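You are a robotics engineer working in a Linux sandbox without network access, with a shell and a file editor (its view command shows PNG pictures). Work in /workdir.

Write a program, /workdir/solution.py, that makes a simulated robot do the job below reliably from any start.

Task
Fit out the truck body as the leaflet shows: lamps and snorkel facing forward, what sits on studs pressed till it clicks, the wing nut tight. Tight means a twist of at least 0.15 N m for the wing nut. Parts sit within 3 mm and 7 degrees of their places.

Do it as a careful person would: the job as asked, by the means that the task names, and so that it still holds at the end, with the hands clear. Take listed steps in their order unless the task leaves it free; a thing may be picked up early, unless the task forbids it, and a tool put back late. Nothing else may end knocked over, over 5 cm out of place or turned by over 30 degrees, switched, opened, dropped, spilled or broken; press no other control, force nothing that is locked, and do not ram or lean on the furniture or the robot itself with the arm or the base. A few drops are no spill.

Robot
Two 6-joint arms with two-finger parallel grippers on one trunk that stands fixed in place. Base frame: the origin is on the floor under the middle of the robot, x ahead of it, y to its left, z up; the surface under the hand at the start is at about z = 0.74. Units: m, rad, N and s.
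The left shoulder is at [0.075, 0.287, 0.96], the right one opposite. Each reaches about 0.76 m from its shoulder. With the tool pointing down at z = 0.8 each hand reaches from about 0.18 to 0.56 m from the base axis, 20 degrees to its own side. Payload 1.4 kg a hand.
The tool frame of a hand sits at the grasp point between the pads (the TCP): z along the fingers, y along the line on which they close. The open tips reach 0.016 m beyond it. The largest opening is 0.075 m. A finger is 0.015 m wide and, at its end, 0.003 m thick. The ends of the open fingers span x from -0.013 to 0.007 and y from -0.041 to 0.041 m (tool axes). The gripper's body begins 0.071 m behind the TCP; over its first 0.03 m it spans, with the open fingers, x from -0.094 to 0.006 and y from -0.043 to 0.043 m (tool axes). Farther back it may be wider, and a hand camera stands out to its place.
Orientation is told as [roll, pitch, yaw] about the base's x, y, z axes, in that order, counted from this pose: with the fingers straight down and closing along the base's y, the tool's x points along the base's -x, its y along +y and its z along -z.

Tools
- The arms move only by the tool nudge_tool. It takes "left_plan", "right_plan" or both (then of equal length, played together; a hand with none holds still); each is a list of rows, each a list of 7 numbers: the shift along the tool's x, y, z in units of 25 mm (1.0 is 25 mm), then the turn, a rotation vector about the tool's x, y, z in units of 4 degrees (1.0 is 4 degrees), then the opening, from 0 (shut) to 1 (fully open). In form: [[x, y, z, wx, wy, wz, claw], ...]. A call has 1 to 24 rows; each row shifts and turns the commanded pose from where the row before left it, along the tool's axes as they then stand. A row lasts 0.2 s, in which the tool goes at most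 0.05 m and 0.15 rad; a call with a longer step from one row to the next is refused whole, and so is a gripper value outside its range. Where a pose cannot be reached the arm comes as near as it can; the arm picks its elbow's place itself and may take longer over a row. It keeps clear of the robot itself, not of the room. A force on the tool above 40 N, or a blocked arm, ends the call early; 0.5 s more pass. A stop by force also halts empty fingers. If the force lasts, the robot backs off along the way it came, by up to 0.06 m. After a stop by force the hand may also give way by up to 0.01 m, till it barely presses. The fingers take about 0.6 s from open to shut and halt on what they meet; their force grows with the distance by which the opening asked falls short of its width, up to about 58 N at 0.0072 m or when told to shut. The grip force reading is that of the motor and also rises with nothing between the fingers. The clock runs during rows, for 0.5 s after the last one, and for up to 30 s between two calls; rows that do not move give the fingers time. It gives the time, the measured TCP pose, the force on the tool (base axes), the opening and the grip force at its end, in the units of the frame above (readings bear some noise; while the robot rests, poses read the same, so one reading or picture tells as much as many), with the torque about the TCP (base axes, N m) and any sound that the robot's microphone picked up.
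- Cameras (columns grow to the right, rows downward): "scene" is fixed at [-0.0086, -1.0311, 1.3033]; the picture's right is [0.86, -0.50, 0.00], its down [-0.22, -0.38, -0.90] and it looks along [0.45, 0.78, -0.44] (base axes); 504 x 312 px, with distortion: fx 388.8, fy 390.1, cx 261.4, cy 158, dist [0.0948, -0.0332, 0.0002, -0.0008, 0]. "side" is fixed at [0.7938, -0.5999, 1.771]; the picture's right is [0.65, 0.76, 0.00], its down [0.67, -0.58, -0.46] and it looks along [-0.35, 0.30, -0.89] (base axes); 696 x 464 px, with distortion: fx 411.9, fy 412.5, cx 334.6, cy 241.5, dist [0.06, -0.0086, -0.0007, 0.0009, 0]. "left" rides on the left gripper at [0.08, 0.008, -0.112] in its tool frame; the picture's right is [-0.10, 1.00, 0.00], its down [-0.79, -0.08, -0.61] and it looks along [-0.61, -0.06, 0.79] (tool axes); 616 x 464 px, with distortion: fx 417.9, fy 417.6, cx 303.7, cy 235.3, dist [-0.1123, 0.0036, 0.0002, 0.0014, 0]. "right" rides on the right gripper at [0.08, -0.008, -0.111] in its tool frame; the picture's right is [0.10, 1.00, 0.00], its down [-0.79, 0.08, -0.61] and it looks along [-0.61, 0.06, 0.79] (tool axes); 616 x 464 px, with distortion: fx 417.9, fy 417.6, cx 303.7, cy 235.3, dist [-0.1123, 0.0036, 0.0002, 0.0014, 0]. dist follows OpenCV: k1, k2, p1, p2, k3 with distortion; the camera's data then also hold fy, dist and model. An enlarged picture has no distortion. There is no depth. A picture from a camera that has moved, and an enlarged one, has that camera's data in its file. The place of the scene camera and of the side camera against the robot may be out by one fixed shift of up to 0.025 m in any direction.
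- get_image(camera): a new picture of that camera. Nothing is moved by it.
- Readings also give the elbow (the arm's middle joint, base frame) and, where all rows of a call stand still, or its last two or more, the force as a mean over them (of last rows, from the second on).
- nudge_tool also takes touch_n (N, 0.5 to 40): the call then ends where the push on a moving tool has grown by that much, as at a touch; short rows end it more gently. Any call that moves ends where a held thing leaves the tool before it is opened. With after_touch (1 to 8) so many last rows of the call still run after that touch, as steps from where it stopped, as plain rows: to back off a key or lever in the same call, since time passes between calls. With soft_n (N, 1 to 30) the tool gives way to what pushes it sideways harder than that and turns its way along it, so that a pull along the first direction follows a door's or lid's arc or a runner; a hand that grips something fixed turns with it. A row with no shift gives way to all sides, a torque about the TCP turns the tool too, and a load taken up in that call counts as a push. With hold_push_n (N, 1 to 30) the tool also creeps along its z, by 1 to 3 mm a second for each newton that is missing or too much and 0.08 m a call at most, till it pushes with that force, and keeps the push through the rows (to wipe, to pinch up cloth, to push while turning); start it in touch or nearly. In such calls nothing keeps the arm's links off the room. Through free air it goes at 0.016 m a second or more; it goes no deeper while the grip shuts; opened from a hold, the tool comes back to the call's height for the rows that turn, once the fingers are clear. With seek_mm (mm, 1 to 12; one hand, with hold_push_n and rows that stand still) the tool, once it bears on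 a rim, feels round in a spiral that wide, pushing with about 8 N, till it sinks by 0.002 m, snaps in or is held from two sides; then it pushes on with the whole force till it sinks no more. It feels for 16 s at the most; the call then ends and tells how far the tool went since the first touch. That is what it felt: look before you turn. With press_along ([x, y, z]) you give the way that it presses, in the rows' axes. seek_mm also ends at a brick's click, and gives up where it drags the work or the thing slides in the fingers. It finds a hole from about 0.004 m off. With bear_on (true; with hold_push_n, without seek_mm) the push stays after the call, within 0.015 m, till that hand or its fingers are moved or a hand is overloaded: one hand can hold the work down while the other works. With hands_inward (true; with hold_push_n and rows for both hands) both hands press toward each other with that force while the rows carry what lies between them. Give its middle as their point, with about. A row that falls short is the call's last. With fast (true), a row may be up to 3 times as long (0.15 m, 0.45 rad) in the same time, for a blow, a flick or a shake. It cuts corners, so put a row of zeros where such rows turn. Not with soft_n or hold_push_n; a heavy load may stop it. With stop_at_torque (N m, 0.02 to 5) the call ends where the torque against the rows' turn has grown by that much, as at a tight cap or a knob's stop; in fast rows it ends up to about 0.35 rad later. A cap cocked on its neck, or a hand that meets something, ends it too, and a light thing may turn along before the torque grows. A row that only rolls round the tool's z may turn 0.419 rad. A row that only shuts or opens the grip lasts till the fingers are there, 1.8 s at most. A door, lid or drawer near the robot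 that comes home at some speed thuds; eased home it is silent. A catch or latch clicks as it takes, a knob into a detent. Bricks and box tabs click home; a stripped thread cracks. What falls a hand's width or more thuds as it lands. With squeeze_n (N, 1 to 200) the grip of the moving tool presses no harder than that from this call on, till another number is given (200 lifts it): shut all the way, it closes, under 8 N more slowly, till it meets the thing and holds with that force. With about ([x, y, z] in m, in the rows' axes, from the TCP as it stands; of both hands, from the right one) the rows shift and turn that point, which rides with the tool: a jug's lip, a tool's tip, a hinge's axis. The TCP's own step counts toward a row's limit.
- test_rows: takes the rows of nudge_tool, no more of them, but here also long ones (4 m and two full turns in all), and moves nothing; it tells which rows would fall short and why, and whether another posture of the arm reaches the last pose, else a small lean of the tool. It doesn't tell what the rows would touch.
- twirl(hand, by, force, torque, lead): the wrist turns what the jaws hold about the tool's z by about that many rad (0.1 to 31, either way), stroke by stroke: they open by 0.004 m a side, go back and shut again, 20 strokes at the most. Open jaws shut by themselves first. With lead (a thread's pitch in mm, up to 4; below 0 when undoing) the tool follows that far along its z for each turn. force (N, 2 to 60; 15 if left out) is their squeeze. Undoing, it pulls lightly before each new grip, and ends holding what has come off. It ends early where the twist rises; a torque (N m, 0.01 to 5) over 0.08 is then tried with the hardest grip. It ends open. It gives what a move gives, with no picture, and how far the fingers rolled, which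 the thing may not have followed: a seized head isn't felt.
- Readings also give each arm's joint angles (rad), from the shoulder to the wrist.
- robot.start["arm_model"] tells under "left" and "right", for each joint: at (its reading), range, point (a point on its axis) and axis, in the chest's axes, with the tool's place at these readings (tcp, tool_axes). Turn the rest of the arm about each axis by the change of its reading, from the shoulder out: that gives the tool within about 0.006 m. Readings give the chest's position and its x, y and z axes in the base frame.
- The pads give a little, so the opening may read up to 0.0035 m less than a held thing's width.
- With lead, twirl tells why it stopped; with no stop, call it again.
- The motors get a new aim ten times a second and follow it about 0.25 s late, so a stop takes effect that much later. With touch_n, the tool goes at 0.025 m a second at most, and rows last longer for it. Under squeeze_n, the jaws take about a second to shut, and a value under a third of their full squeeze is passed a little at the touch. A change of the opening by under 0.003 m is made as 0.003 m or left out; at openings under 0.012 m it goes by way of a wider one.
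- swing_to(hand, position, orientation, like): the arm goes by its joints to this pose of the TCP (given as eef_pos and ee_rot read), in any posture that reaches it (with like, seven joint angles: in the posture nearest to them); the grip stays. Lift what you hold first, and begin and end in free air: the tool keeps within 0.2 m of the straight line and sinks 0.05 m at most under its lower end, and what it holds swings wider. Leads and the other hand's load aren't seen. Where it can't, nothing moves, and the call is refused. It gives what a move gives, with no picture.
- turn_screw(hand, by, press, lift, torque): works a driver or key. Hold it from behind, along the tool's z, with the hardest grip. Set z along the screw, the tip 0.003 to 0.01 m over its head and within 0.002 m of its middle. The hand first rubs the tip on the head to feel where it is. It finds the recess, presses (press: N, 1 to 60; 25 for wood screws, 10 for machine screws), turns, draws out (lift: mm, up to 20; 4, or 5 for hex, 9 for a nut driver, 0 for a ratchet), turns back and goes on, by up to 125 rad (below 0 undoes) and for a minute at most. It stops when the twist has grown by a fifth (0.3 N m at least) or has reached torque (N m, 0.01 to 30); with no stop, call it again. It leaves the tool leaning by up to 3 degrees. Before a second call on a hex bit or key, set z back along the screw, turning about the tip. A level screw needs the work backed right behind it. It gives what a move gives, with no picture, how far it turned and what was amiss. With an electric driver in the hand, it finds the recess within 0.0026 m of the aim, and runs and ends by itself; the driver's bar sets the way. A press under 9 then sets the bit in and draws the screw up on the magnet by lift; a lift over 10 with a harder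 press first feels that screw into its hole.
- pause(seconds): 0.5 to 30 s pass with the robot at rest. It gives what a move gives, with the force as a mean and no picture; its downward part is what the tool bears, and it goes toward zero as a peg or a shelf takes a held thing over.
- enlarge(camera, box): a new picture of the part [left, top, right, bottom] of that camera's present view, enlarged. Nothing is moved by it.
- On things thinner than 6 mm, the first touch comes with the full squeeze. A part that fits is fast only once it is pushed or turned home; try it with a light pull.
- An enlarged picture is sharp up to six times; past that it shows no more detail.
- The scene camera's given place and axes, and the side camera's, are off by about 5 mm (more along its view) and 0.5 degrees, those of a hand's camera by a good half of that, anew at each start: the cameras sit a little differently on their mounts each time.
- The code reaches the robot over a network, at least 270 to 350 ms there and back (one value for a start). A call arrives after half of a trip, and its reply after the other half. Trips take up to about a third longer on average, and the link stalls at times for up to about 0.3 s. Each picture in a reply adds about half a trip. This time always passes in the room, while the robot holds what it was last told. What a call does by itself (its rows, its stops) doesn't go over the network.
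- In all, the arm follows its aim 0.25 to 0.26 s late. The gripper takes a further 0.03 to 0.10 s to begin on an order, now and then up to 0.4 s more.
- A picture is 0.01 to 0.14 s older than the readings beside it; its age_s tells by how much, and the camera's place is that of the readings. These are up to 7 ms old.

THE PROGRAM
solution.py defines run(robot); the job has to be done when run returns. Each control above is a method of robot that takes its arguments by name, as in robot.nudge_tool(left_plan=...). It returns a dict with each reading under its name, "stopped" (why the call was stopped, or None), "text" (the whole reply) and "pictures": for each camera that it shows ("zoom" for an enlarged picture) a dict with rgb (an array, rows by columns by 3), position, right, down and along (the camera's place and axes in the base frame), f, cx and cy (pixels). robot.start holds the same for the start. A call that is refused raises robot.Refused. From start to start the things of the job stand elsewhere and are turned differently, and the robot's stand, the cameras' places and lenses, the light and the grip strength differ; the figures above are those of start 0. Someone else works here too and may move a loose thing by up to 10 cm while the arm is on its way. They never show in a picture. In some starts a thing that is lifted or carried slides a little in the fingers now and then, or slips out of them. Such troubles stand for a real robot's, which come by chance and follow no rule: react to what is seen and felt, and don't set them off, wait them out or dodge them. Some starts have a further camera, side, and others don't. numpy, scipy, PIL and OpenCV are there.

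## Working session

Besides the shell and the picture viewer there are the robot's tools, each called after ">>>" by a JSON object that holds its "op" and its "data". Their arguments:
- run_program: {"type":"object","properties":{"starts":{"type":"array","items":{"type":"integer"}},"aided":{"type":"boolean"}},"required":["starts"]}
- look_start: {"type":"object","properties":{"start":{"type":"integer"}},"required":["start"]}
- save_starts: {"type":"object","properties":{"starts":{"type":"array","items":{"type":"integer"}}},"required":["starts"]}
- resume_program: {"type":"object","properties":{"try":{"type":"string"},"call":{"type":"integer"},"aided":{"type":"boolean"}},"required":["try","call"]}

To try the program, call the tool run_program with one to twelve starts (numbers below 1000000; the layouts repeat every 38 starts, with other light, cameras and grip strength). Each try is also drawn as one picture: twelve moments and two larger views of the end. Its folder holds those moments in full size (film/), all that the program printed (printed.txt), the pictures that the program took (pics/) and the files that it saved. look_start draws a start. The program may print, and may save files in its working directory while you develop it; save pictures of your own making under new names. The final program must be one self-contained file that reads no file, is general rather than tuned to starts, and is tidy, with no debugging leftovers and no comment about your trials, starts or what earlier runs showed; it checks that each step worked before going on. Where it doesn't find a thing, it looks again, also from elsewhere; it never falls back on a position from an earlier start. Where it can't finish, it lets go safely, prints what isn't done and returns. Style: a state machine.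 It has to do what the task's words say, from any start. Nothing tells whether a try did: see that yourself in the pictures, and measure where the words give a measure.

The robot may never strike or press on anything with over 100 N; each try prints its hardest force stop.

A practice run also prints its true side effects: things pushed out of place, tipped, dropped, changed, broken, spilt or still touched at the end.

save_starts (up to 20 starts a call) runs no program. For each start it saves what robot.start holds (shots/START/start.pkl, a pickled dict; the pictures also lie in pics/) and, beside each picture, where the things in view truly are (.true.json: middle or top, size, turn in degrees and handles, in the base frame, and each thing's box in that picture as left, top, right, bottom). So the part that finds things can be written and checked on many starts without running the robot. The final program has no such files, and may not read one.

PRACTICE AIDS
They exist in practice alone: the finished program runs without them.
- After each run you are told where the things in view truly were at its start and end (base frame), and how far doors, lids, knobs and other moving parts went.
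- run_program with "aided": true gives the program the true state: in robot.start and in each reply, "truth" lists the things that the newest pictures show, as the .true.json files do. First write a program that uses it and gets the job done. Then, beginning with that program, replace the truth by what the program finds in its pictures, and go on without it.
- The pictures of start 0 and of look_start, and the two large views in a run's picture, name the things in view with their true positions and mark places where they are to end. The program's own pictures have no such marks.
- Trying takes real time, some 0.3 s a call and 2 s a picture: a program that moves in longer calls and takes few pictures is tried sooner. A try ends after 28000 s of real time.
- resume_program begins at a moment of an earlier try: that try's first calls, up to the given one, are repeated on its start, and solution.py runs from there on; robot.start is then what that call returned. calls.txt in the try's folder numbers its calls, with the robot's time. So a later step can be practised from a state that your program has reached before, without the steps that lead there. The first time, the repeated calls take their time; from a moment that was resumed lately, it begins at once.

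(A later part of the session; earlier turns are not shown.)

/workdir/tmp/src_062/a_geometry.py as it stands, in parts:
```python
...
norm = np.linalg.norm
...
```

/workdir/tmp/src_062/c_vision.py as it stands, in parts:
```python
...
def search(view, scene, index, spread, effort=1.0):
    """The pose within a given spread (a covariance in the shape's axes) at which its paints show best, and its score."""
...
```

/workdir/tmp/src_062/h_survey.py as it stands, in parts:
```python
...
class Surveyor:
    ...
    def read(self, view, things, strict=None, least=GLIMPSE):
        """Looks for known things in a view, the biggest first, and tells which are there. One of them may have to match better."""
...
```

>>> {"op": "run_program", "data": {"starts": [200,201,202,203,204,205,206,207]}}

```text
start 200: the program ran to its end; ended at 4669 s after 2324 calls; force stops 0; side effects: none; picture: runs/062_start200/film.png
truly, at the start (base frame, m): truck body middle [0.572, -0.101, 0.818], turned -90.0 degrees; fuel can middle [0.51, 0.19, 0.763], turned -165.0 degrees; water can middle [0.376, 0.221, 0.763], turned -151.0 degrees; model extinguisher middle [0.338, 0.268, 0.763], turned -145.0 degrees; spare tyre middle [0.713, 0.291, 0.757], turned 14.0 degrees; roof rack middle [0.681, -0.602, 0.756], turned 105.0 degrees; spot lamp middle [0.398, -0.217, 0.747], turned -18.0 degrees; spot lamp middle [0.468, -0.45, 0.747], turned 164.0 degrees; spot lamp middle [0.333, -0.085, 0.747], turned -105.0 degrees; spot lamp middle [0.616, -0.383, 0.747], turned -83.0 degrees; recovery board middle [0.38, 0.004, 0.756], turned -92.0 degrees; recovery board middle [0.43, 0.002, 0.756], turned -92.0 degrees; cargo case middle [0.416, -0.149, 0.754], turned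 16.0 degrees; snorkel middle [0.766, -0.389, 0.748], turned 110.0 degrees; winch middle [0.567, -0.424, 0.751], turned 22.0 degrees; bull bar middle [0.373, -0.368, 0.748], turned 16.0 degrees
truly, at the end (base frame, m): truck body middle [0.561, -0.102, 0.818], turned -90.0 degrees; fuel can middle [0.51, 0.106, 0.827], turned 90.0 degrees; water can middle [0.51, 0.084, 0.827], turned 90.0 degrees; model extinguisher middle [0.51, 0.055, 0.827], turned -145.0 degrees; spare tyre middle [0.599, 0.054, 0.821], turned -72.0 degrees; roof rack middle [0.561, -0.094, 0.906], turned -90.0 degrees; spot lamp middle [0.58, -0.154, 0.916], turned -90.0 degrees; spot lamp middle [0.504, -0.153, 0.916], turned -90.0 degrees; spot lamp middle [0.542, -0.153, 0.916], turned -90.0 degrees; spot lamp middle [0.618, -0.154, 0.916], turned -90.0 degrees; recovery board middle [0.608, -0.084, 0.905], turned 90.0 degrees; recovery board middle [0.514, -0.083, 0.905], turned -91.0 degrees; cargo case middle [0.561, -0.084, 0.915], turned 90.0 degrees; snorkel middle [0.48, -0.198, 0.864], turned -90.0 degrees; winch middle [0.56, -0.329, 0.79], turned -90.0 degrees; bull bar middle [0.56, -0.329, 0.814], turned 89.0 degrees
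 1050 s  the rack is fitted
 1176 s  the lamp is fitted
 1348 s  the lamp is fitted
 1521 s  the lamp is fitted
 1700 s  the lamp is fitted
 1831 s  the board is fitted
 1959 s  the board is fitted
 2020 s  the case is fitted
 2261 s  the snorkel is fitted
 2503 s  the winch is fitted
 2626 s  put_down: something is in the way of the bull bar
 2994 s  fit: the bull bar did not go into its place
 3194 s  the bull bar is fitted
 3308 s  fetch: the left arm does not get where it should
 3382 s  the water can is fitted
 3561 s  the fuel can is fitted
 3832 s  the cooler is fitted
 3904 s  the extinguisher is fitted
 4014 s  the tyre is fitted
 4510 s  the nut is fitted
 4669 s  Everything is fitted.

start 201: the program ran to its end; ended at 3852 s after 1888 calls; force stops 0; side effects: none; picture: runs/062_start201/film.png
truly, at the start (base frame, m): truck body middle [0.541, -0.135, 0.818], turned -84.0 degrees; fuel can middle [0.282, -0.117, 0.763], turned 53.0 degrees; water can middle [0.333, 0.106, 0.763], turned -124.0 degrees; model extinguisher middle [0.427, 0.227, 0.763], turned -42.0 degrees; spare tyre middle [0.602, 0.232, 0.757], turned -44.0 degrees; roof rack middle [0.53, -0.61, 0.756], turned -19.0 degrees; spot lamp middle [0.34, -0.129, 0.747], turned -47.0 degrees; spot lamp middle [0.346, -0.03, 0.747], turned -91.0 degrees; spot lamp middle [0.223, -0.248, 0.747], turned 24.0 degrees; spot lamp middle [0.193, -0.537, 0.747], turned -164.0 degrees; recovery board middle [0.207, -0.032, 0.756], turned -84.0 degrees; recovery board middle [0.257, -0.026, 0.756], turned -84.0 degrees; cargo case middle [0.227, -0.404, 0.754], turned -133.0 degrees; snorkel middle [0.27, -0.323, 0.748], turned -67.0 degrees; winch middle [0.378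, -0.696, 0.751], turned -93.0 degrees; bull bar middle [0.311, -0.537, 0.748], turned -120.0 degrees
truly, at the end (base frame, m): truck body middle [0.509, -0.15, 0.818], turned -95.0 degrees; fuel can middle [0.476, 0.062, 0.827], turned -95.0 degrees; water can middle [0.474, 0.04, 0.827], turned -95.0 degrees; model extinguisher middle [0.471, 0.011, 0.827], turned -168.0 degrees; spare tyre middle [0.561, 0.003, 0.821], turned -110.0 degrees; roof rack middle [0.51, -0.142, 0.906], turned -95.0 degrees; spot lamp middle [0.486, -0.2, 0.916], turned -94.0 degrees; spot lamp middle [0.524, -0.203, 0.916], turned -94.0 degrees; spot lamp middle [0.562, -0.206, 0.916], turned -95.0 degrees; spot lamp middle [0.448, -0.197, 0.916], turned -95.0 degrees; recovery board middle [0.464, -0.128, 0.905], turned -95.0 degrees; recovery board middle [0.558, -0.136, 0.905], turned 85.0 degrees; cargo case middle [0.511, -0.132, 0.915], turned -95.0 degrees; snorkel middle [0.421, -0.239, 0.864], turned -96.0 degrees; winch middle [0.49, -0.376, 0.79], turned -95.0 degrees; bull bar middle [0.49, -0.376, 0.814], turned -95.0 degrees
  746 s  the rack is fitted
  861 s  the lamp is fitted
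  872 s  fetch: the lamp is not where it was
 1074 s  the lamp is fitted
 1223 s  the lamp is fitted
 1351 s  the lamp is fitted
 1419 s  the board is fitted
 1546 s  the board is fitted
 1614 s  the case is fitted
 1845 s  the snorkel is fitted
 2003 s  the winch is fitted
 2173 s  the bull bar is fitted
 2230 s  the water can is fitted
 2301 s  check: the fuel can does not sit in its place
 2370 s  the fuel can is fitted
 2452 s  the cooler is fitted
 2529 s  the extinguisher is fitted
 2588 s  the tyre is fitted
 3319 s  the nut is fitted
 3852 s  Everything is fitted.

start 202: the program ran to its end; ended at 2854 s after 1393 calls; force stops 0; side effects: none; picture: runs/062_start202/film.png
truly, at the start (base frame, m): truck body middle [0.501, -0.172, 0.818], turned -88.0 degrees; fuel can middle [0.593, 0.283, 0.763], turned -10.0 degrees; water can middle [0.36, 0.186, 0.763], turned 80.0 degrees; model extinguisher middle [0.239, 0.146, 0.763], turned 43.0 degrees; spare tyre middle [0.59, 0.15, 0.757], turned -8.0 degrees; roof rack middle [0.575, -0.528, 0.756], turned 70.0 degrees; spot lamp middle [0.305, -0.54, 0.747], turned 153.0 degrees; spot lamp middle [0.31, -0.199, 0.747], turned -162.0 degrees; spot lamp middle [0.382, -0.551, 0.747], turned 118.0 degrees; spot lamp middle [0.427, -0.457, 0.747], turned 90.0 degrees; recovery board middle [0.297, -0.005, 0.756], turned -68.0 degrees; recovery board middle [0.343, 0.014, 0.756], turned -68.0 degrees; cargo case middle [0.248, -0.205, 0.754], turned -99.0 degrees; snorkel middle [0.313, -0.587, 0.748], turned 31.0 degrees; winch middle [0.363, -0.485, 0.751], turned -104.0 degrees; bull bar middle [0.268, -0.344, 0.748], turned -179.0 degrees
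truly, at the end (base frame, m): truck body middle [0.52, -0.171, 0.818], turned -88.0 degrees; fuel can middle [0.462, 0.035, 0.827], turned -88.0 degrees; water can middle [0.462, 0.013, 0.827], turned -88.0 degrees; model extinguisher middle [0.463, -0.015, 0.827], turned 43.0 degrees; spare tyre middle [0.552, -0.013, 0.821], turned 13.0 degrees; roof rack middle [0.52, -0.163, 0.906], turned -88.0 degrees; spot lamp middle [0.464, -0.224, 0.916], turned -89.0 degrees; spot lamp middle [0.502, -0.223, 0.916], turned -88.0 degrees; spot lamp middle [0.54, -0.222, 0.916], turned -88.0 degrees; spot lamp middle [0.578, -0.221, 0.916], turned -89.0 degrees; recovery board middle [0.566, -0.151, 0.905], turned 92.0 degrees; recovery board middle [0.472, -0.154, 0.905], turned -89.0 degrees; cargo case middle [0.519, -0.153, 0.915], turned -89.0 degrees; snorkel middle [0.443, -0.27, 0.864], turned -89.0 degrees; winch middle [0.528, -0.398, 0.79], turned -88.0 degrees; bull bar middle [0.528, -0.398, 0.814], turned -88.0 degrees
  622 s  the rack is fitted
  739 s  the lamp is fitted
  850 s  the lamp is fitted
  971 s  the lamp is fitted
 1100 s  the lamp is fitted
 1173 s  the board is fitted
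 1248 s  the board is fitted
 1316 s  the case is fitted
 1551 s  the snorkel is fitted
 1664 s  the winch is fitted
 1902 s  the bull bar is fitted
 1960 s  the water can is fitted
 2018 s  the fuel can is fitted
 2081 s  the cooler is fitted
 2148 s  the extinguisher is fitted
 2206 s  the tyre is fitted
 2737 s  the nut is fitted
 2854 s  Everything is fitted.

start 203: the program ran to its end; ended at 2661 s after 1302 calls; force stops 0; side effects: none; picture: runs/062_start203/film.png
truly, at the start (base frame, m): truck body middle [0.439, -0.143, 0.818], turned -90.0 degrees; fuel can middle [0.309, 0.079, 0.763], turned -110.0 degrees; water can middle [0.453, 0.171, 0.763], turned -98.0 degrees; model extinguisher middle [0.295, -0.233, 0.763], turned -63.0 degrees; spare tyre middle [0.416, 0.275, 0.757], turned -160.0 degrees; roof rack middle [0.637, -0.456, 0.756], turned 14.0 degrees; spot lamp middle [0.27, -0.162, 0.747], turned -56.0 degrees; spot lamp middle [0.39, -0.419, 0.747], turned -143.0 degrees; spot lamp middle [0.334, -0.441, 0.747], turned -23.0 degrees; spot lamp middle [0.26, -0.442, 0.747], turned -118.0 degrees; recovery board middle [0.226, -0.038, 0.756], turned -86.0 degrees; recovery board middle [0.276, -0.035, 0.756], turned -86.0 degrees; cargo case middle [0.224, -0.238, 0.754], turned 142.0 degrees; snorkel middle [0.24, -0.387, 0.748], turned -96.0 degrees; winch middle [0.208, -0.482, 0.751], turned -166.0 degrees; bull bar middle [0.477, -0.569, 0.748], turned 1.0 degrees
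truly, at the end (base frame, m): truck body middle [0.448, -0.151, 0.818], turned -92.0 degrees; fuel can middle [0.404, 0.059, 0.827], turned 88.0 degrees; water can middle [0.404, 0.037, 0.827], turned 88.0 degrees; model extinguisher middle [0.402, 0.008, 0.827], turned -49.0 degrees; spare tyre middle [0.492, 0.004, 0.821], turned 166.0 degrees; roof rack middle [0.448, -0.143, 0.906], turned -92.0 degrees; spot lamp middle [0.389, -0.2, 0.916], turned -92.0 degrees; spot lamp middle [0.427, -0.202, 0.916], turned -92.0 degrees; spot lamp middle [0.503, -0.205, 0.916], turned -92.0 degrees; spot lamp middle [0.465, -0.203, 0.916], turned -93.0 degrees; recovery board middle [0.402, -0.131, 0.905], turned -93.0 degrees; recovery board middle [0.496, -0.135, 0.905], turned 87.0 degrees; cargo case middle [0.449, -0.133, 0.915], turned -93.0 degrees; snorkel middle [0.364, -0.244, 0.864], turned -92.0 degrees; winch middle [0.439, -0.377, 0.79], turned -92.0 degrees; bull bar middle [0.439, -0.377, 0.814], turned 88.0 degrees
  257 s  the rack is fitted
  364 s  the lamp is fitted
  490 s  the lamp is fitted
  590 s  the lamp is fitted
  659 s  the lamp is fitted
  730 s  the board is fitted
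  880 s  the board is fitted
  998 s  the case is fitted
 1159 s  the snorkel is fitted
 1286 s  the winch is fitted
 1463 s  the bull bar is fitted
 1523 s  the water can is fitted
 1589 s  the fuel can is fitted
 1712 s  the cooler is fitted
 1842 s  the extinguisher is fitted
 1899 s  the tyre is fitted
 2578 s  the nut is fitted
 2661 s  Everything is fitted.

start 204: the program ran to its end; ended at 3308 s after 1664 calls; force stops 0; side effects: none; picture: runs/062_start204/film.png
truly, at the start (base frame, m): truck body middle [0.467, -0.247, 0.818], turned -87.0 degrees; fuel can middle [0.628, 0.021, 0.763], turned 53.0 degrees; water can middle [0.315, -0.161, 0.763], turned -80.0 degrees; model extinguisher middle [0.545, 0.228, 0.763], turned 74.0 degrees; spare tyre middle [0.313, 0.284, 0.757], turned 80.0 degrees; roof rack middle [0.546, -0.646, 0.756], turned -160.0 degrees; spot lamp middle [0.253, -0.17, 0.747], turned 170.0 degrees; spot lamp middle [0.263, -0.276, 0.747], turned -32.0 degrees; spot lamp middle [0.289, -0.427, 0.747], turned -64.0 degrees; spot lamp middle [0.296, -0.593, 0.747], turned 5.0 degrees; recovery board middle [0.272, -0.079, 0.756], turned -83.0 degrees; recovery board middle [0.322, -0.072, 0.756], turned -83.0 degrees; cargo case middle [0.309, -0.222, 0.754], turned -171.0 degrees; snorkel middle [0.31, -0.683, 0.748], turned 10.0 degrees; winch middle [0.617, -0.305, 0.751], turned -77.0 degrees; bull bar middle [0.382, -0.65, 0.748], turned -170.0 degrees
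truly, at the end (base frame, m): truck body middle [0.484, -0.245, 0.818], turned -87.0 degrees; fuel can middle [0.422, -0.04, 0.827], turned -87.0 degrees; water can middle [0.423, -0.062, 0.827], turned -87.0 degrees; model extinguisher middle [0.424, -0.091, 0.827], turned 17.0 degrees; spare tyre middle [0.513, -0.087, 0.821], turned 41.0 degrees; roof rack middle [0.483, -0.237, 0.906], turned -87.0 degrees; spot lamp middle [0.429, -0.3, 0.916], turned -87.0 degrees; spot lamp middle [0.467, -0.298, 0.916], turned -87.0 degrees; spot lamp middle [0.543, -0.294, 0.916], turned -87.0 degrees; spot lamp middle [0.505, -0.296, 0.916], turned -88.0 degrees; recovery board middle [0.436, -0.229, 0.905], turned -87.0 degrees; recovery board middle [0.53, -0.224, 0.905], turned 93.0 degrees; cargo case middle [0.483, -0.227, 0.915], turned -87.0 degrees; snorkel middle [0.409, -0.346, 0.864], turned -86.0 degrees; winch middle [0.495, -0.472, 0.79], turned 93.0 degrees; bull bar middle [0.495, -0.472, 0.814], turned -87.0 degrees
  686 s  the rack is fitted
  816 s  the lamp is fitted
  943 s  the lamp is fitted
 1103 s  the lamp is fitted
 1283 s  the lamp is fitted
 1347 s  the board is fitted
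 1414 s  the board is fitted
 1490 s  the case is fitted
 1685 s  the snorkel is fitted
 1857 s  the winch is fitted
 2137 s  fit: the bull bar did not go into its place
 2232 s  the bull bar is fitted
 2314 s  the water can is fitted
 2451 s  the fuel can is fitted
 2593 s  the cooler is fitted
 2652 s  the extinguisher is fitted
 2716 s  the tyre is fitted
 3181 s  the nut is fitted
 3308 s  Everything is fitted.

start 205: the program ran to its end; ended at 3350 s after 1583 calls; force stops 0; side effects: none; picture: runs/062_start205/film.png
truly, at the start (base frame, m): truck body middle [0.532, -0.03, 0.818], turned 98.0 degrees; fuel can middle [0.219, 0.44, 0.763], turned 132.0 degrees; water can middle [0.209, 0.151, 0.763], turned 27.0 degrees; model extinguisher middle [0.441, 0.293, 0.763], turned 122.0 degrees; spare tyre middle [0.443, 0.4, 0.757], turned -177.0 degrees; roof rack middle [0.641, -0.405, 0.756], turned -171.0 degrees; spot lamp middle [0.316, -0.159, 0.747], turned 9.0 degrees; spot lamp middle [0.294, -0.243, 0.747], turned 96.0 degrees; spot lamp middle [0.315, -0.094, 0.747], turned 30.0 degrees; spot lamp middle [0.213, -0.047, 0.747], turned 73.0 degrees; recovery board middle [0.315, 0.022, 0.756], turned -89.0 degrees; recovery board middle [0.365, 0.022, 0.756], turned -89.0 degrees; cargo case middle [0.245, 0.065, 0.754], turned -121.0 degrees; snorkel middle [0.274, -0.299, 0.748], turned 72.0 degrees; winch middle [0.367, -0.235, 0.751], turned 158.0 degrees; bull bar middle [0.337, -0.461, 0.748], turned 123.0 degrees
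truly, at the end (base frame, m): truck body middle [0.538, -0.038, 0.818], turned 97.0 degrees; fuel can middle [0.616, -0.237, 0.827], turned 97.0 degrees; water can middle [0.613, -0.215, 0.827], turned -83.0 degrees; model extinguisher middle [0.609, -0.187, 0.827], turned -4.0 degrees; spare tyre middle [0.52, -0.197, 0.821], turned -4.0 degrees; roof rack middle [0.539, -0.045, 0.906], turned 97.0 degrees; spot lamp middle [0.55, 0.016, 0.916], turned 97.0 degrees; spot lamp middle [0.474, 0.006, 0.916], turned 97.0 degrees; spot lamp middle [0.512, 0.011, 0.916], turned 99.0 degrees; spot lamp middle [0.587, 0.021, 0.916], turned 97.0 degrees; recovery board middle [0.587, -0.05, 0.905], turned -82.0 degrees; recovery board middle [0.493, -0.062, 0.905], turned -82.0 degrees; cargo case middle [0.54, -0.056, 0.915], turned 98.0 degrees; snorkel middle [0.604, 0.068, 0.864], turned 97.0 degrees; winch middle [0.508, 0.187, 0.79], turned 99.0 degrees; bull bar middle [0.508, 0.187, 0.814], turned 97.0 degrees
  988 s  the rack is fitted
 1118 s  the lamp is fitted
 1251 s  the lamp is fitted
 1386 s  the lamp is fitted
 1509 s  the lamp is fitted
 1578 s  the board is fitted
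 1651 s  the board is fitted
 1708 s  the case is fitted
 1892 s  the snorkel is fitted
 2119 s  the winch is fitted
 2254 s  the bull bar is fitted
 2313 s  the water can is fitted
 2431 s  the fuel can is fitted
 2518 s  the cooler is fitted
 2585 s  the extinguisher is fitted
 2657 s  the tyre is fitted
 3177 s  the nut is fitted
 3350 s  Everything is fitted.

start 206: the program ran to its end; ended at 3204 s after 1529 calls; force stops 0; side effects: none; picture: runs/062_start206/film.png
truly, at the start (base frame, m): truck body middle [0.565, -0.102, 0.818], turned -103.0 degrees; fuel can middle [0.309, 0.162, 0.763], turned 159.0 degrees; water can middle [0.386, -0.083, 0.763], turned -168.0 degrees; model extinguisher middle [0.372, 0.035, 0.763], turned 23.0 degrees; spare tyre middle [0.6, 0.289, 0.757], turned 165.0 degrees; roof rack middle [0.531, -0.587, 0.756], turned -72.0 degrees; spot lamp middle [0.267, -0.431, 0.747], turned -67.0 degrees; spot lamp middle [0.253, -0.123, 0.747], turned 43.0 degrees; spot lamp middle [0.452, -0.417, 0.747], turned -92.0 degrees; spot lamp middle [0.385, -0.452, 0.747], turned 124.0 degrees; recovery board middle [0.261, -0.018, 0.756], turned -106.0 degrees; recovery board middle [0.309, -0.031, 0.756], turned -106.0 degrees; cargo case middle [0.3, -0.217, 0.754], turned -107.0 degrees; snorkel middle [0.517, -0.429, 0.748], turned -165.0 degrees; winch middle [0.264, -0.303, 0.751], turned 150.0 degrees; bull bar middle [0.311, -0.625, 0.748], turned 18.0 degrees
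truly, at the end (base frame, m): truck body middle [0.545, -0.11, 0.818], turned -105.0 degrees; fuel can middle [0.549, 0.104, 0.827], turned 75.0 degrees; water can middle [0.543, 0.082, 0.827], turned -105.0 degrees; model extinguisher middle [0.536, 0.055, 0.827], turned 43.0 degrees; spare tyre middle [0.623, 0.031, 0.821], turned 123.0 degrees; roof rack middle [0.547, -0.103, 0.906], turned -105.0 degrees; spot lamp middle [0.513, -0.155, 0.916], turned -106.0 degrees; spot lamp middle [0.477, -0.145, 0.916], turned -105.0 degrees; spot lamp middle [0.587, -0.175, 0.916], turned -106.0 degrees; spot lamp middle [0.55, -0.165, 0.916], turned -105.0 degrees; recovery board middle [0.595, -0.105, 0.905], turned 75.0 degrees; recovery board middle [0.505, -0.081, 0.905], turned 75.0 degrees; cargo case middle [0.55, -0.093, 0.915], turned -105.0 degrees; snorkel middle [0.443, -0.183, 0.864], turned -104.0 degrees; winch middle [0.486, -0.329, 0.79], turned -106.0 degrees; bull bar middle [0.486, -0.329, 0.814], turned 75.0 degrees
  794 s  the rack is fitted
  859 s  the lamp is fitted
  925 s  the lamp is fitted
 1062 s  the lamp is fitted
 1200 s  the lamp is fitted
 1275 s  the board is fitted
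 1341 s  the board is fitted
 1352 s  fetch: the case is not where it was
 1428 s  the case is fitted
 1657 s  the snorkel is fitted
 1879 s  the winch is fitted
 2126 s  the bull bar is fitted
 2185 s  the water can is fitted
 2249 s  the fuel can is fitted
 2387 s  the cooler is fitted
 2461 s  the extinguisher is fitted
 2522 s  the tyre is fitted
 3098 s  the nut is fitted
 3204 s  Everything is fitted.

start 207: the program ran to its end; ended at 3119 s after 1473 calls; force stops 0; side effects: none; picture: runs/062_start207/film.png
truly, at the start (base frame, m): truck body middle [0.472, -0.201, 0.818], turned -90.0 degrees; fuel can middle [0.336, 0.209, 0.763], turned 61.0 degrees; water can middle [0.362, 0.126, 0.763], turned 145.0 degrees; model extinguisher middle [0.275, -0.029, 0.763], turned -63.0 degrees; spare tyre middle [0.614, 0.194, 0.757], turned 57.0 degrees; roof rack middle [0.61, -0.544, 0.756], turned -99.0 degrees; spot lamp middle [0.335, 0.032, 0.747], turned -44.0 degrees; spot lamp middle [0.63, -0.302, 0.747], turned -74.0 degrees; spot lamp middle [0.351, -0.238, 0.747], turned 19.0 degrees; spot lamp middle [0.301, -0.289, 0.747], turned 42.0 degrees; recovery board middle [0.263, -0.105, 0.756], turned -95.0 degrees; recovery board middle [0.313, -0.109, 0.756], turned -95.0 degrees; cargo case middle [0.269, -0.469, 0.754], turned 53.0 degrees; snorkel middle [0.281, -0.727, 0.748], turned -39.0 degrees; winch middle [0.365, -0.727, 0.751], turned 47.0 degrees; bull bar middle [0.384, -0.571, 0.748], turned 81.0 degrees
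truly, at the end (base frame, m): truck body middle [0.487, -0.205, 0.818], turned -91.0 degrees; fuel can middle [0.44, 0.005, 0.827], turned 89.0 degrees; water can middle [0.44, -0.018, 0.827], turned -91.0 degrees; model extinguisher middle [0.438, -0.046, 0.827], turned -59.0 degrees; spare tyre middle [0.528, -0.049, 0.821], turned 46.0 degrees; roof rack middle [0.487, -0.197, 0.906], turned -91.0 degrees; spot lamp middle [0.505, -0.257, 0.916], turned -91.0 degrees; spot lamp middle [0.543, -0.258, 0.916], turned -91.0 degrees; spot lamp middle [0.429, -0.255, 0.916], turned -91.0 degrees; spot lamp middle [0.467, -0.256, 0.916], turned -91.0 degrees; recovery board middle [0.535, -0.188, 0.905], turned 89.0 degrees; recovery board middle [0.441, -0.186, 0.905], turned 89.0 degrees; cargo case middle [0.488, -0.187, 0.915], turned 89.0 degrees; snorkel middle [0.405, -0.3, 0.864], turned -90.0 degrees; winch middle [0.482, -0.432, 0.79], turned -93.0 degrees; bull bar middle [0.482, -0.432, 0.814], turned -91.0 degrees
  739 s  the rack is fitted
  801 s  the lamp is fitted
  870 s  the lamp is fitted
  943 s  the lamp is fitted
 1063 s  the lamp is fitted
 1123 s  the board is fitted
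 1254 s  the board is fitted
 1319 s  the case is fitted
 1560 s  the snorkel is fitted
 1691 s  the winch is fitted
 1850 s  the bull bar is fitted
 1918 s  the water can is fitted
 1980 s  check: the fuel can does not sit in its place
 2040 s  the fuel can is fitted
 2177 s  the cooler is fitted
 2329 s  the extinguisher is fitted
 2395 s  the tyre is fitted
 2976 s  the nut is fitted
 3119 s  Everything is fitted.
```

```bash
cd /workdir; ls runs/062_start200 | head -20; ls runs/062_start200/film | head -20; head -c 600 runs/062_start200/printed.txt; ls runs/062_start200/pics | tail -3
```

```text
calls.txt
film
film.png
pics
printed.txt
solution.py
00_0s.png
01_69s.png
02_224s.png
03_439s.png
04_836s.png
05_1141s.png
06_1736s.png
07_2375s.png
08_2925s.png
09_3415s.png
10_4198s.png
11_4669s.png
 1050 s  the rack is fitted
 1176 s  the lamp is fitted
 1348 s  the lamp is fitted
 1521 s  the lamp is fitted
 1700 s  the lamp is fitted
 1831 s  the board is fitted
 1959 s  the board is fitted
 2020 s  the case is fitted
 2261 s  the snorkel is fitted
 2503 s  the winch is fitted
 2626 s  put_down: something is in the way of the bull bar
 2994 s  fit: the bull bar did not go into its place
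 3194 s  the bull bar is fitted
 3308 s  fetch: the left arm does not get where it should
 3382 s  the water can is fitted
 3561 s  the fuel can is fitted
 3832 s  the cooler is fitted
 3904 s  the exti993_zoom.png
996_zoom.json
996_zoom.png
```

View /workdir/runs/062_start200/film.png

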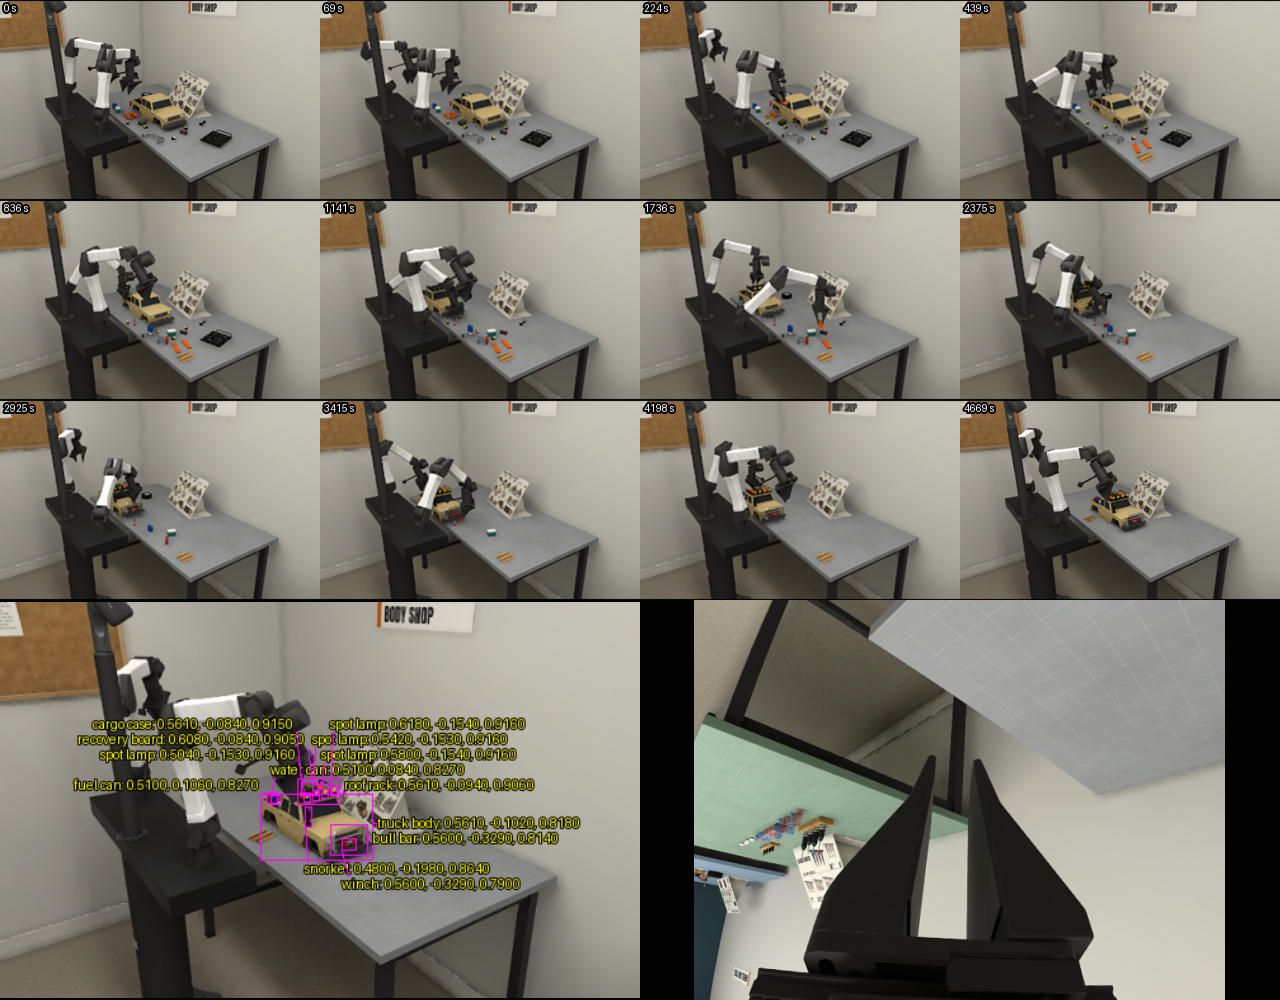

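```bash
cd /workdir; cat > dev/seats.py <<'EOF'
"""seat errors from the true end poses: truck, fuel, water, ext, tyre, rack, 4 lamps, 2 boards, case, snorkel, winch, bar; each x y z yaw"""
import numpy as np,sys
from scipy.optimize import least_squares
N=['truck','fuel','water','ext','tyre','rack']+['lamp']*4+['board']*2+['case','snorkel','winch','bar']
S={'truck':[(0,0)],'fuel':[(-208.3,-52)],'water':[(-186.3,-52)],'ext':[(-157.4,-51.9)],'tyre':[(-156.6,38.1)],'rack':[(-7.9,0)],'lamp':[(51.5,y) for y in(57,19,-19,-57)],
   'board':[(-18.4,47),(-18.4,-47)],'case':[(-18.3,0)],'snorkel':[(96.4,-79.9)],'winch':[(226.9,0)],'bar':[(226.9,0)]}
ZZ=dict(truck=818,fuel=827,water=827,ext=827,tyre=821,rack=906,lamp=916,board=905,case=915,snorkel=864,winch=790,bar=814)
F=dict(lamp=360,snorkel=360,rack=360,truck=360,ext=0,tyre=0)
for line in sys.stdin:
    if not line.strip(): continue
    k,d=line.split(':');D=np.array(d.replace(';',' ').split(),float).reshape(-1,4)
    def res(p):
        c,s=np.cos(p[2]),np.sin(p[2]);L=(D[:,:2]-p[:2])@np.array([[c,-s],[s,c]])
        return np.array([min((l-np.array(S[n])),key=np.linalg.norm) for l,n in zip(L,N)])
    p=least_squares(lambda p:res(p).ravel(),[*D[0,:2],np.radians(D[0,3])],loss='soft_l1').x
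    e=np.hypot(np.linalg.norm(res(p),axis=1),D[:,2]-[ZZ[n] for n in N])
    a=np.array([abs((y-np.degrees(p[2])+F.get(n,180)/2)%F.get(n,180)-F.get(n,180)/2) if F.get(n,180) else 0 for y,n in zip(D[:,3],N)])
    print(k,'worst %.1f mm (%s), %.1f deg (%s)'%(e.max(),N[e.argmax()],a.max(),N[a.argmax()]))
EOF
python dev/seats.py <<'EOF'
200: 561 -102 818 -90;510 106 827 90;510 84 827 90;510 55 827 -145;599 54 821 -72;561 -94 906 -90;580 -154 916 -90;504 -153 916 -90;542 -153 916 -90;618 -154 916 -90;608 -84 905 90;514 -83 905 -91;561 -84 915 90;480 -198 864 -90;560 -329 790 -90;560 -329 814 89
201: 509 -150 818 -95;476 62 827 -95;474 40 827 -95;471 11 827 -168;561 3 821 -110;510 -142 906 -95;486 -200 916 -94;524 -203 916 -94;562 -206 916 -95;448 -197 916 -95;464 -128 905 -95;558 -136 905 85;511 -132 915 -95;421 -239 864 -96;490 -376 790 -95;490 -376 814 -95
202: 520 -171 818 -88;462 35 827 -88;462 13 827 -88;463 -15 827 43;552 -13 821 13;520 -163 906 -88;464 -224 916 -89;502 -223 916 -88;540 -222 916 -88;578 -221 916 -89;566 -151 905 92;472 -154 905 -89;519 -153 915 -89;443 -270 864 -89;528 -398 790 -88;528 -398 814 -88
203: 448 -151 818 -92;404 59 827 88;404 37 827 88;402 8 827 -49;492 4 821 166;448 -143 906 -92;389 -200 916 -92;427 -202 916 -92;503 -205 916 -92;465 -203 916 -93;402 -131 905 -93;496 -135 905 87;449 -133 915 -93;364 -244 864 -92;439 -377 790 -92;439 -377 814 88
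204: 484 -245 818 -87;422 -40 827 -87;423 -62 827 -87;424 -91 827 17;513 -87 821 41;483 -237 906 -87;429 -300 916 -87;467 -298 916 -87;543 -294 916 -87;505 -296 916 -88;436 -229 905 -87;530 -224 905 93;483 -227 915 -87;409 -346 864 -86;495 -472 790 93;495 -472 814 -87
205: 538 -38 818 97;616 -237 827 97;613 -215 827 -83;609 -187 827 -4;520 -197 821 -4;539 -45 906 97;550 16 916 97;474 6 916 97;512 11 916 99;587 21 916 97;587 -50 905 -82;493 -62 905 -82;540 -56 915 98;604 68 864 97;508 187 790 99;508 187 814 97
206: 545 -110 818 -105;549 104 827 75;543 82 827 -105;536 55 827 43;623 31 821 123;547 -103 906 -105;513 -155 916 -106;477 -145 916 -105;587 -175 916 -106;550 -165 916 -105;595 -105 905 75;505 -81 905 75;550 -93 915 -105;443 -183 864 -104;486 -329 790 -106;486 -329 814 75
207: 487 -205 818 -91;440 5 827 89;440 -18 827 -91;438 -46 827 -59;528 -49 821 46;487 -197 906 -91;505 -257 916 -91;543 -258 916 -91;429 -255 916 -91;467 -256 916 -91;535 -188 905 89;441 -186 905 89;488 -187 915 89;405 -300 864 -90;482 -432 790 -93;482 -432 814 -91
EOF
cat > dev/lastnut.py <<'EOF'
import sys,re,glob,os,cv2,numpy as np
ims=[]
for r in sys.argv[1:]:
    t=float(re.search(r'(\d+) s  the nut is fitted',open(r+'/printed.txt').read()).group(1))
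    calls=[l.split() for l in open(r+'/calls.txt') if re.match(r'\d+ [\d.]+ s',l)]
    k=[int(c[0]) for c in calls if c[3]=='enlarge' and float(c[1])<=t][-1]
    fs=[f for f in glob.glob(r+'/pics/*_zoom.png') if int(os.path.basename(f).split('_')[0])<=k]
    f=max(fs,key=lambda f:int(os.path.basename(f).split('_')[0]))
    im=cv2.resize(cv2.imread(f),(400,300));im=(255*(im/255)**.7).astype(np.uint8);cv2.putText(im,r[-3:]+' '+os.path.basename(f),(5,20),0,.6,(255,0,255),2);ims.append(im)
while len(ims)%4: ims.append(0*ims[0])
cv2.imwrite('/workdir/tmp/a.png',np.vstack([np.hstack(ims[i:i+4]) for i in range(0,len(ims),4)]))
EOF
rm -f tmp/a.png; python dev/lastnut.py runs/062_start20*; df -h /workdir | tail -1
```

```text
200 worst 0.8 mm (tyre), 0.7 deg (board)
201 worst 0.6 mm (lamp), 1.0 deg (snorkel)
202 worst 1.1 mm (fuel), 0.9 deg (lamp)
203 worst 0.7 mm (winch), 0.7 deg (lamp)
204 worst 1.0 mm (tyre), 1.2 deg (snorkel)
205 worst 0.8 mm (tyre), 1.5 deg (lamp)
206 worst 1.1 mm (water), 1.1 deg (snorkel)
207 worst 1.0 mm (ext), 1.7 deg (winch)
/dev/vda        252G   23G   59G  28% /
```

View /workdir/tmp/a.png

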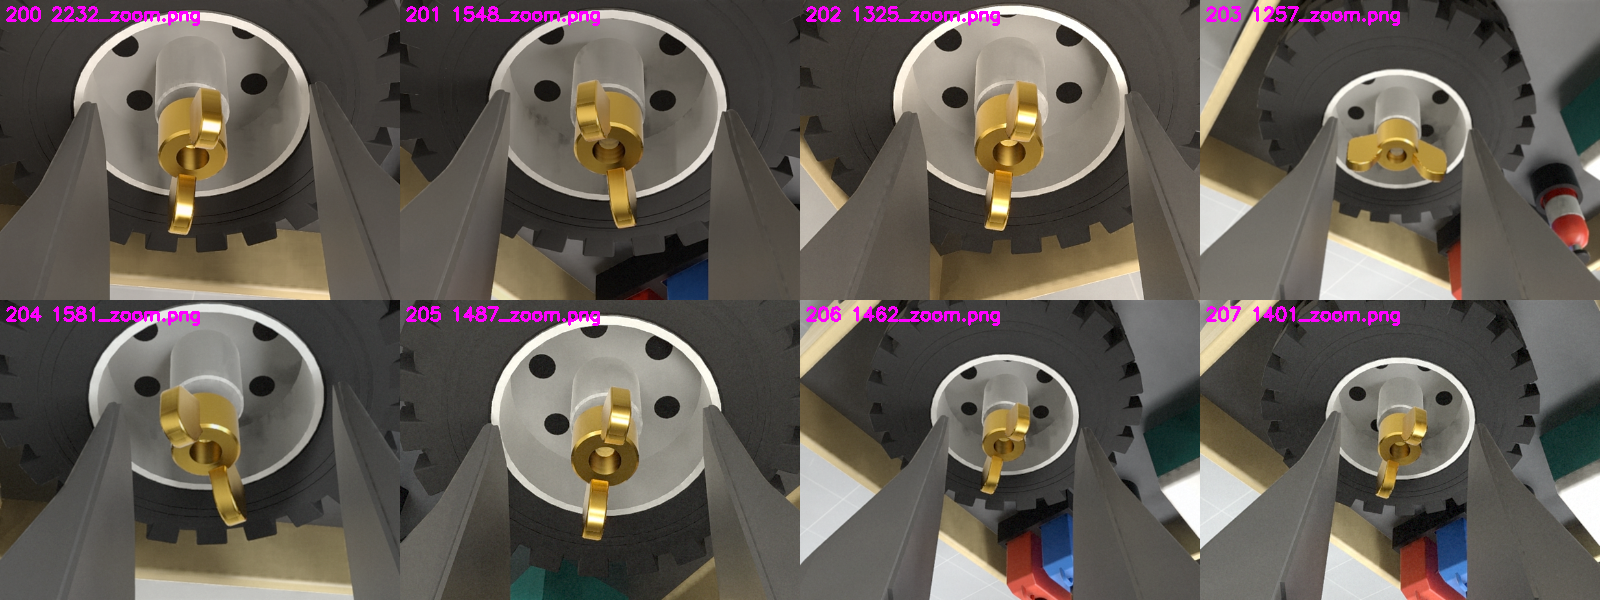

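```bash
cd /workdir; python - <<'EOF'
import glob,re,collections
L=collections.defaultdict(list)
for r in sorted(glob.glob('runs/0[4-6]*_start*')):
    b,s=re.search(r'(\d+)_start(\d+)',r).groups()
    try: t=open(r+'/printed.txt').read()
    except: t=''
    if int(b)>=48: L[int(s)%38].append(f"{b}{'+' if 'Everything' in t else '-'}")
print('; '.join(f"{k}: {' '.join(L[k])}" for k in range(38)))
EOF
```

```text
0: 048- 049- 050- 051- 052- 053+; 1: 059+; 2: 056+ 059+; 3: 054+; 4: 054- 055-; 5: 059+; 6: 055-; 7: 059- 060- 061-; 8: 054-; 9: 056+; 10: 055+ 062+; 11: 056- 057- 058- 059+ 062+; 12: 056- 057+ 062+; 13: 056- 061- 062+; 14: 059+ 062+; 15: 054- 055+ 062+; 16: 056+ 062+; 17: 055- 062+; 18: 055+; 19: 056+ 059+; 20: 055+; 21: 061-; 22: 054- 055-; 23: 057+; 24: 057+ 061-; 25: 056+; 26: 056- 057+ 061+; 27: 056- 058+; 28: 057+; 29: 058+; 30: 054+; 31: 058+ 061-; 32: 058- 061-; 33: 058+; 34: 056- 057- 061-; 35: 058+; 36: 056- 057+; 37: 058- 059+
```

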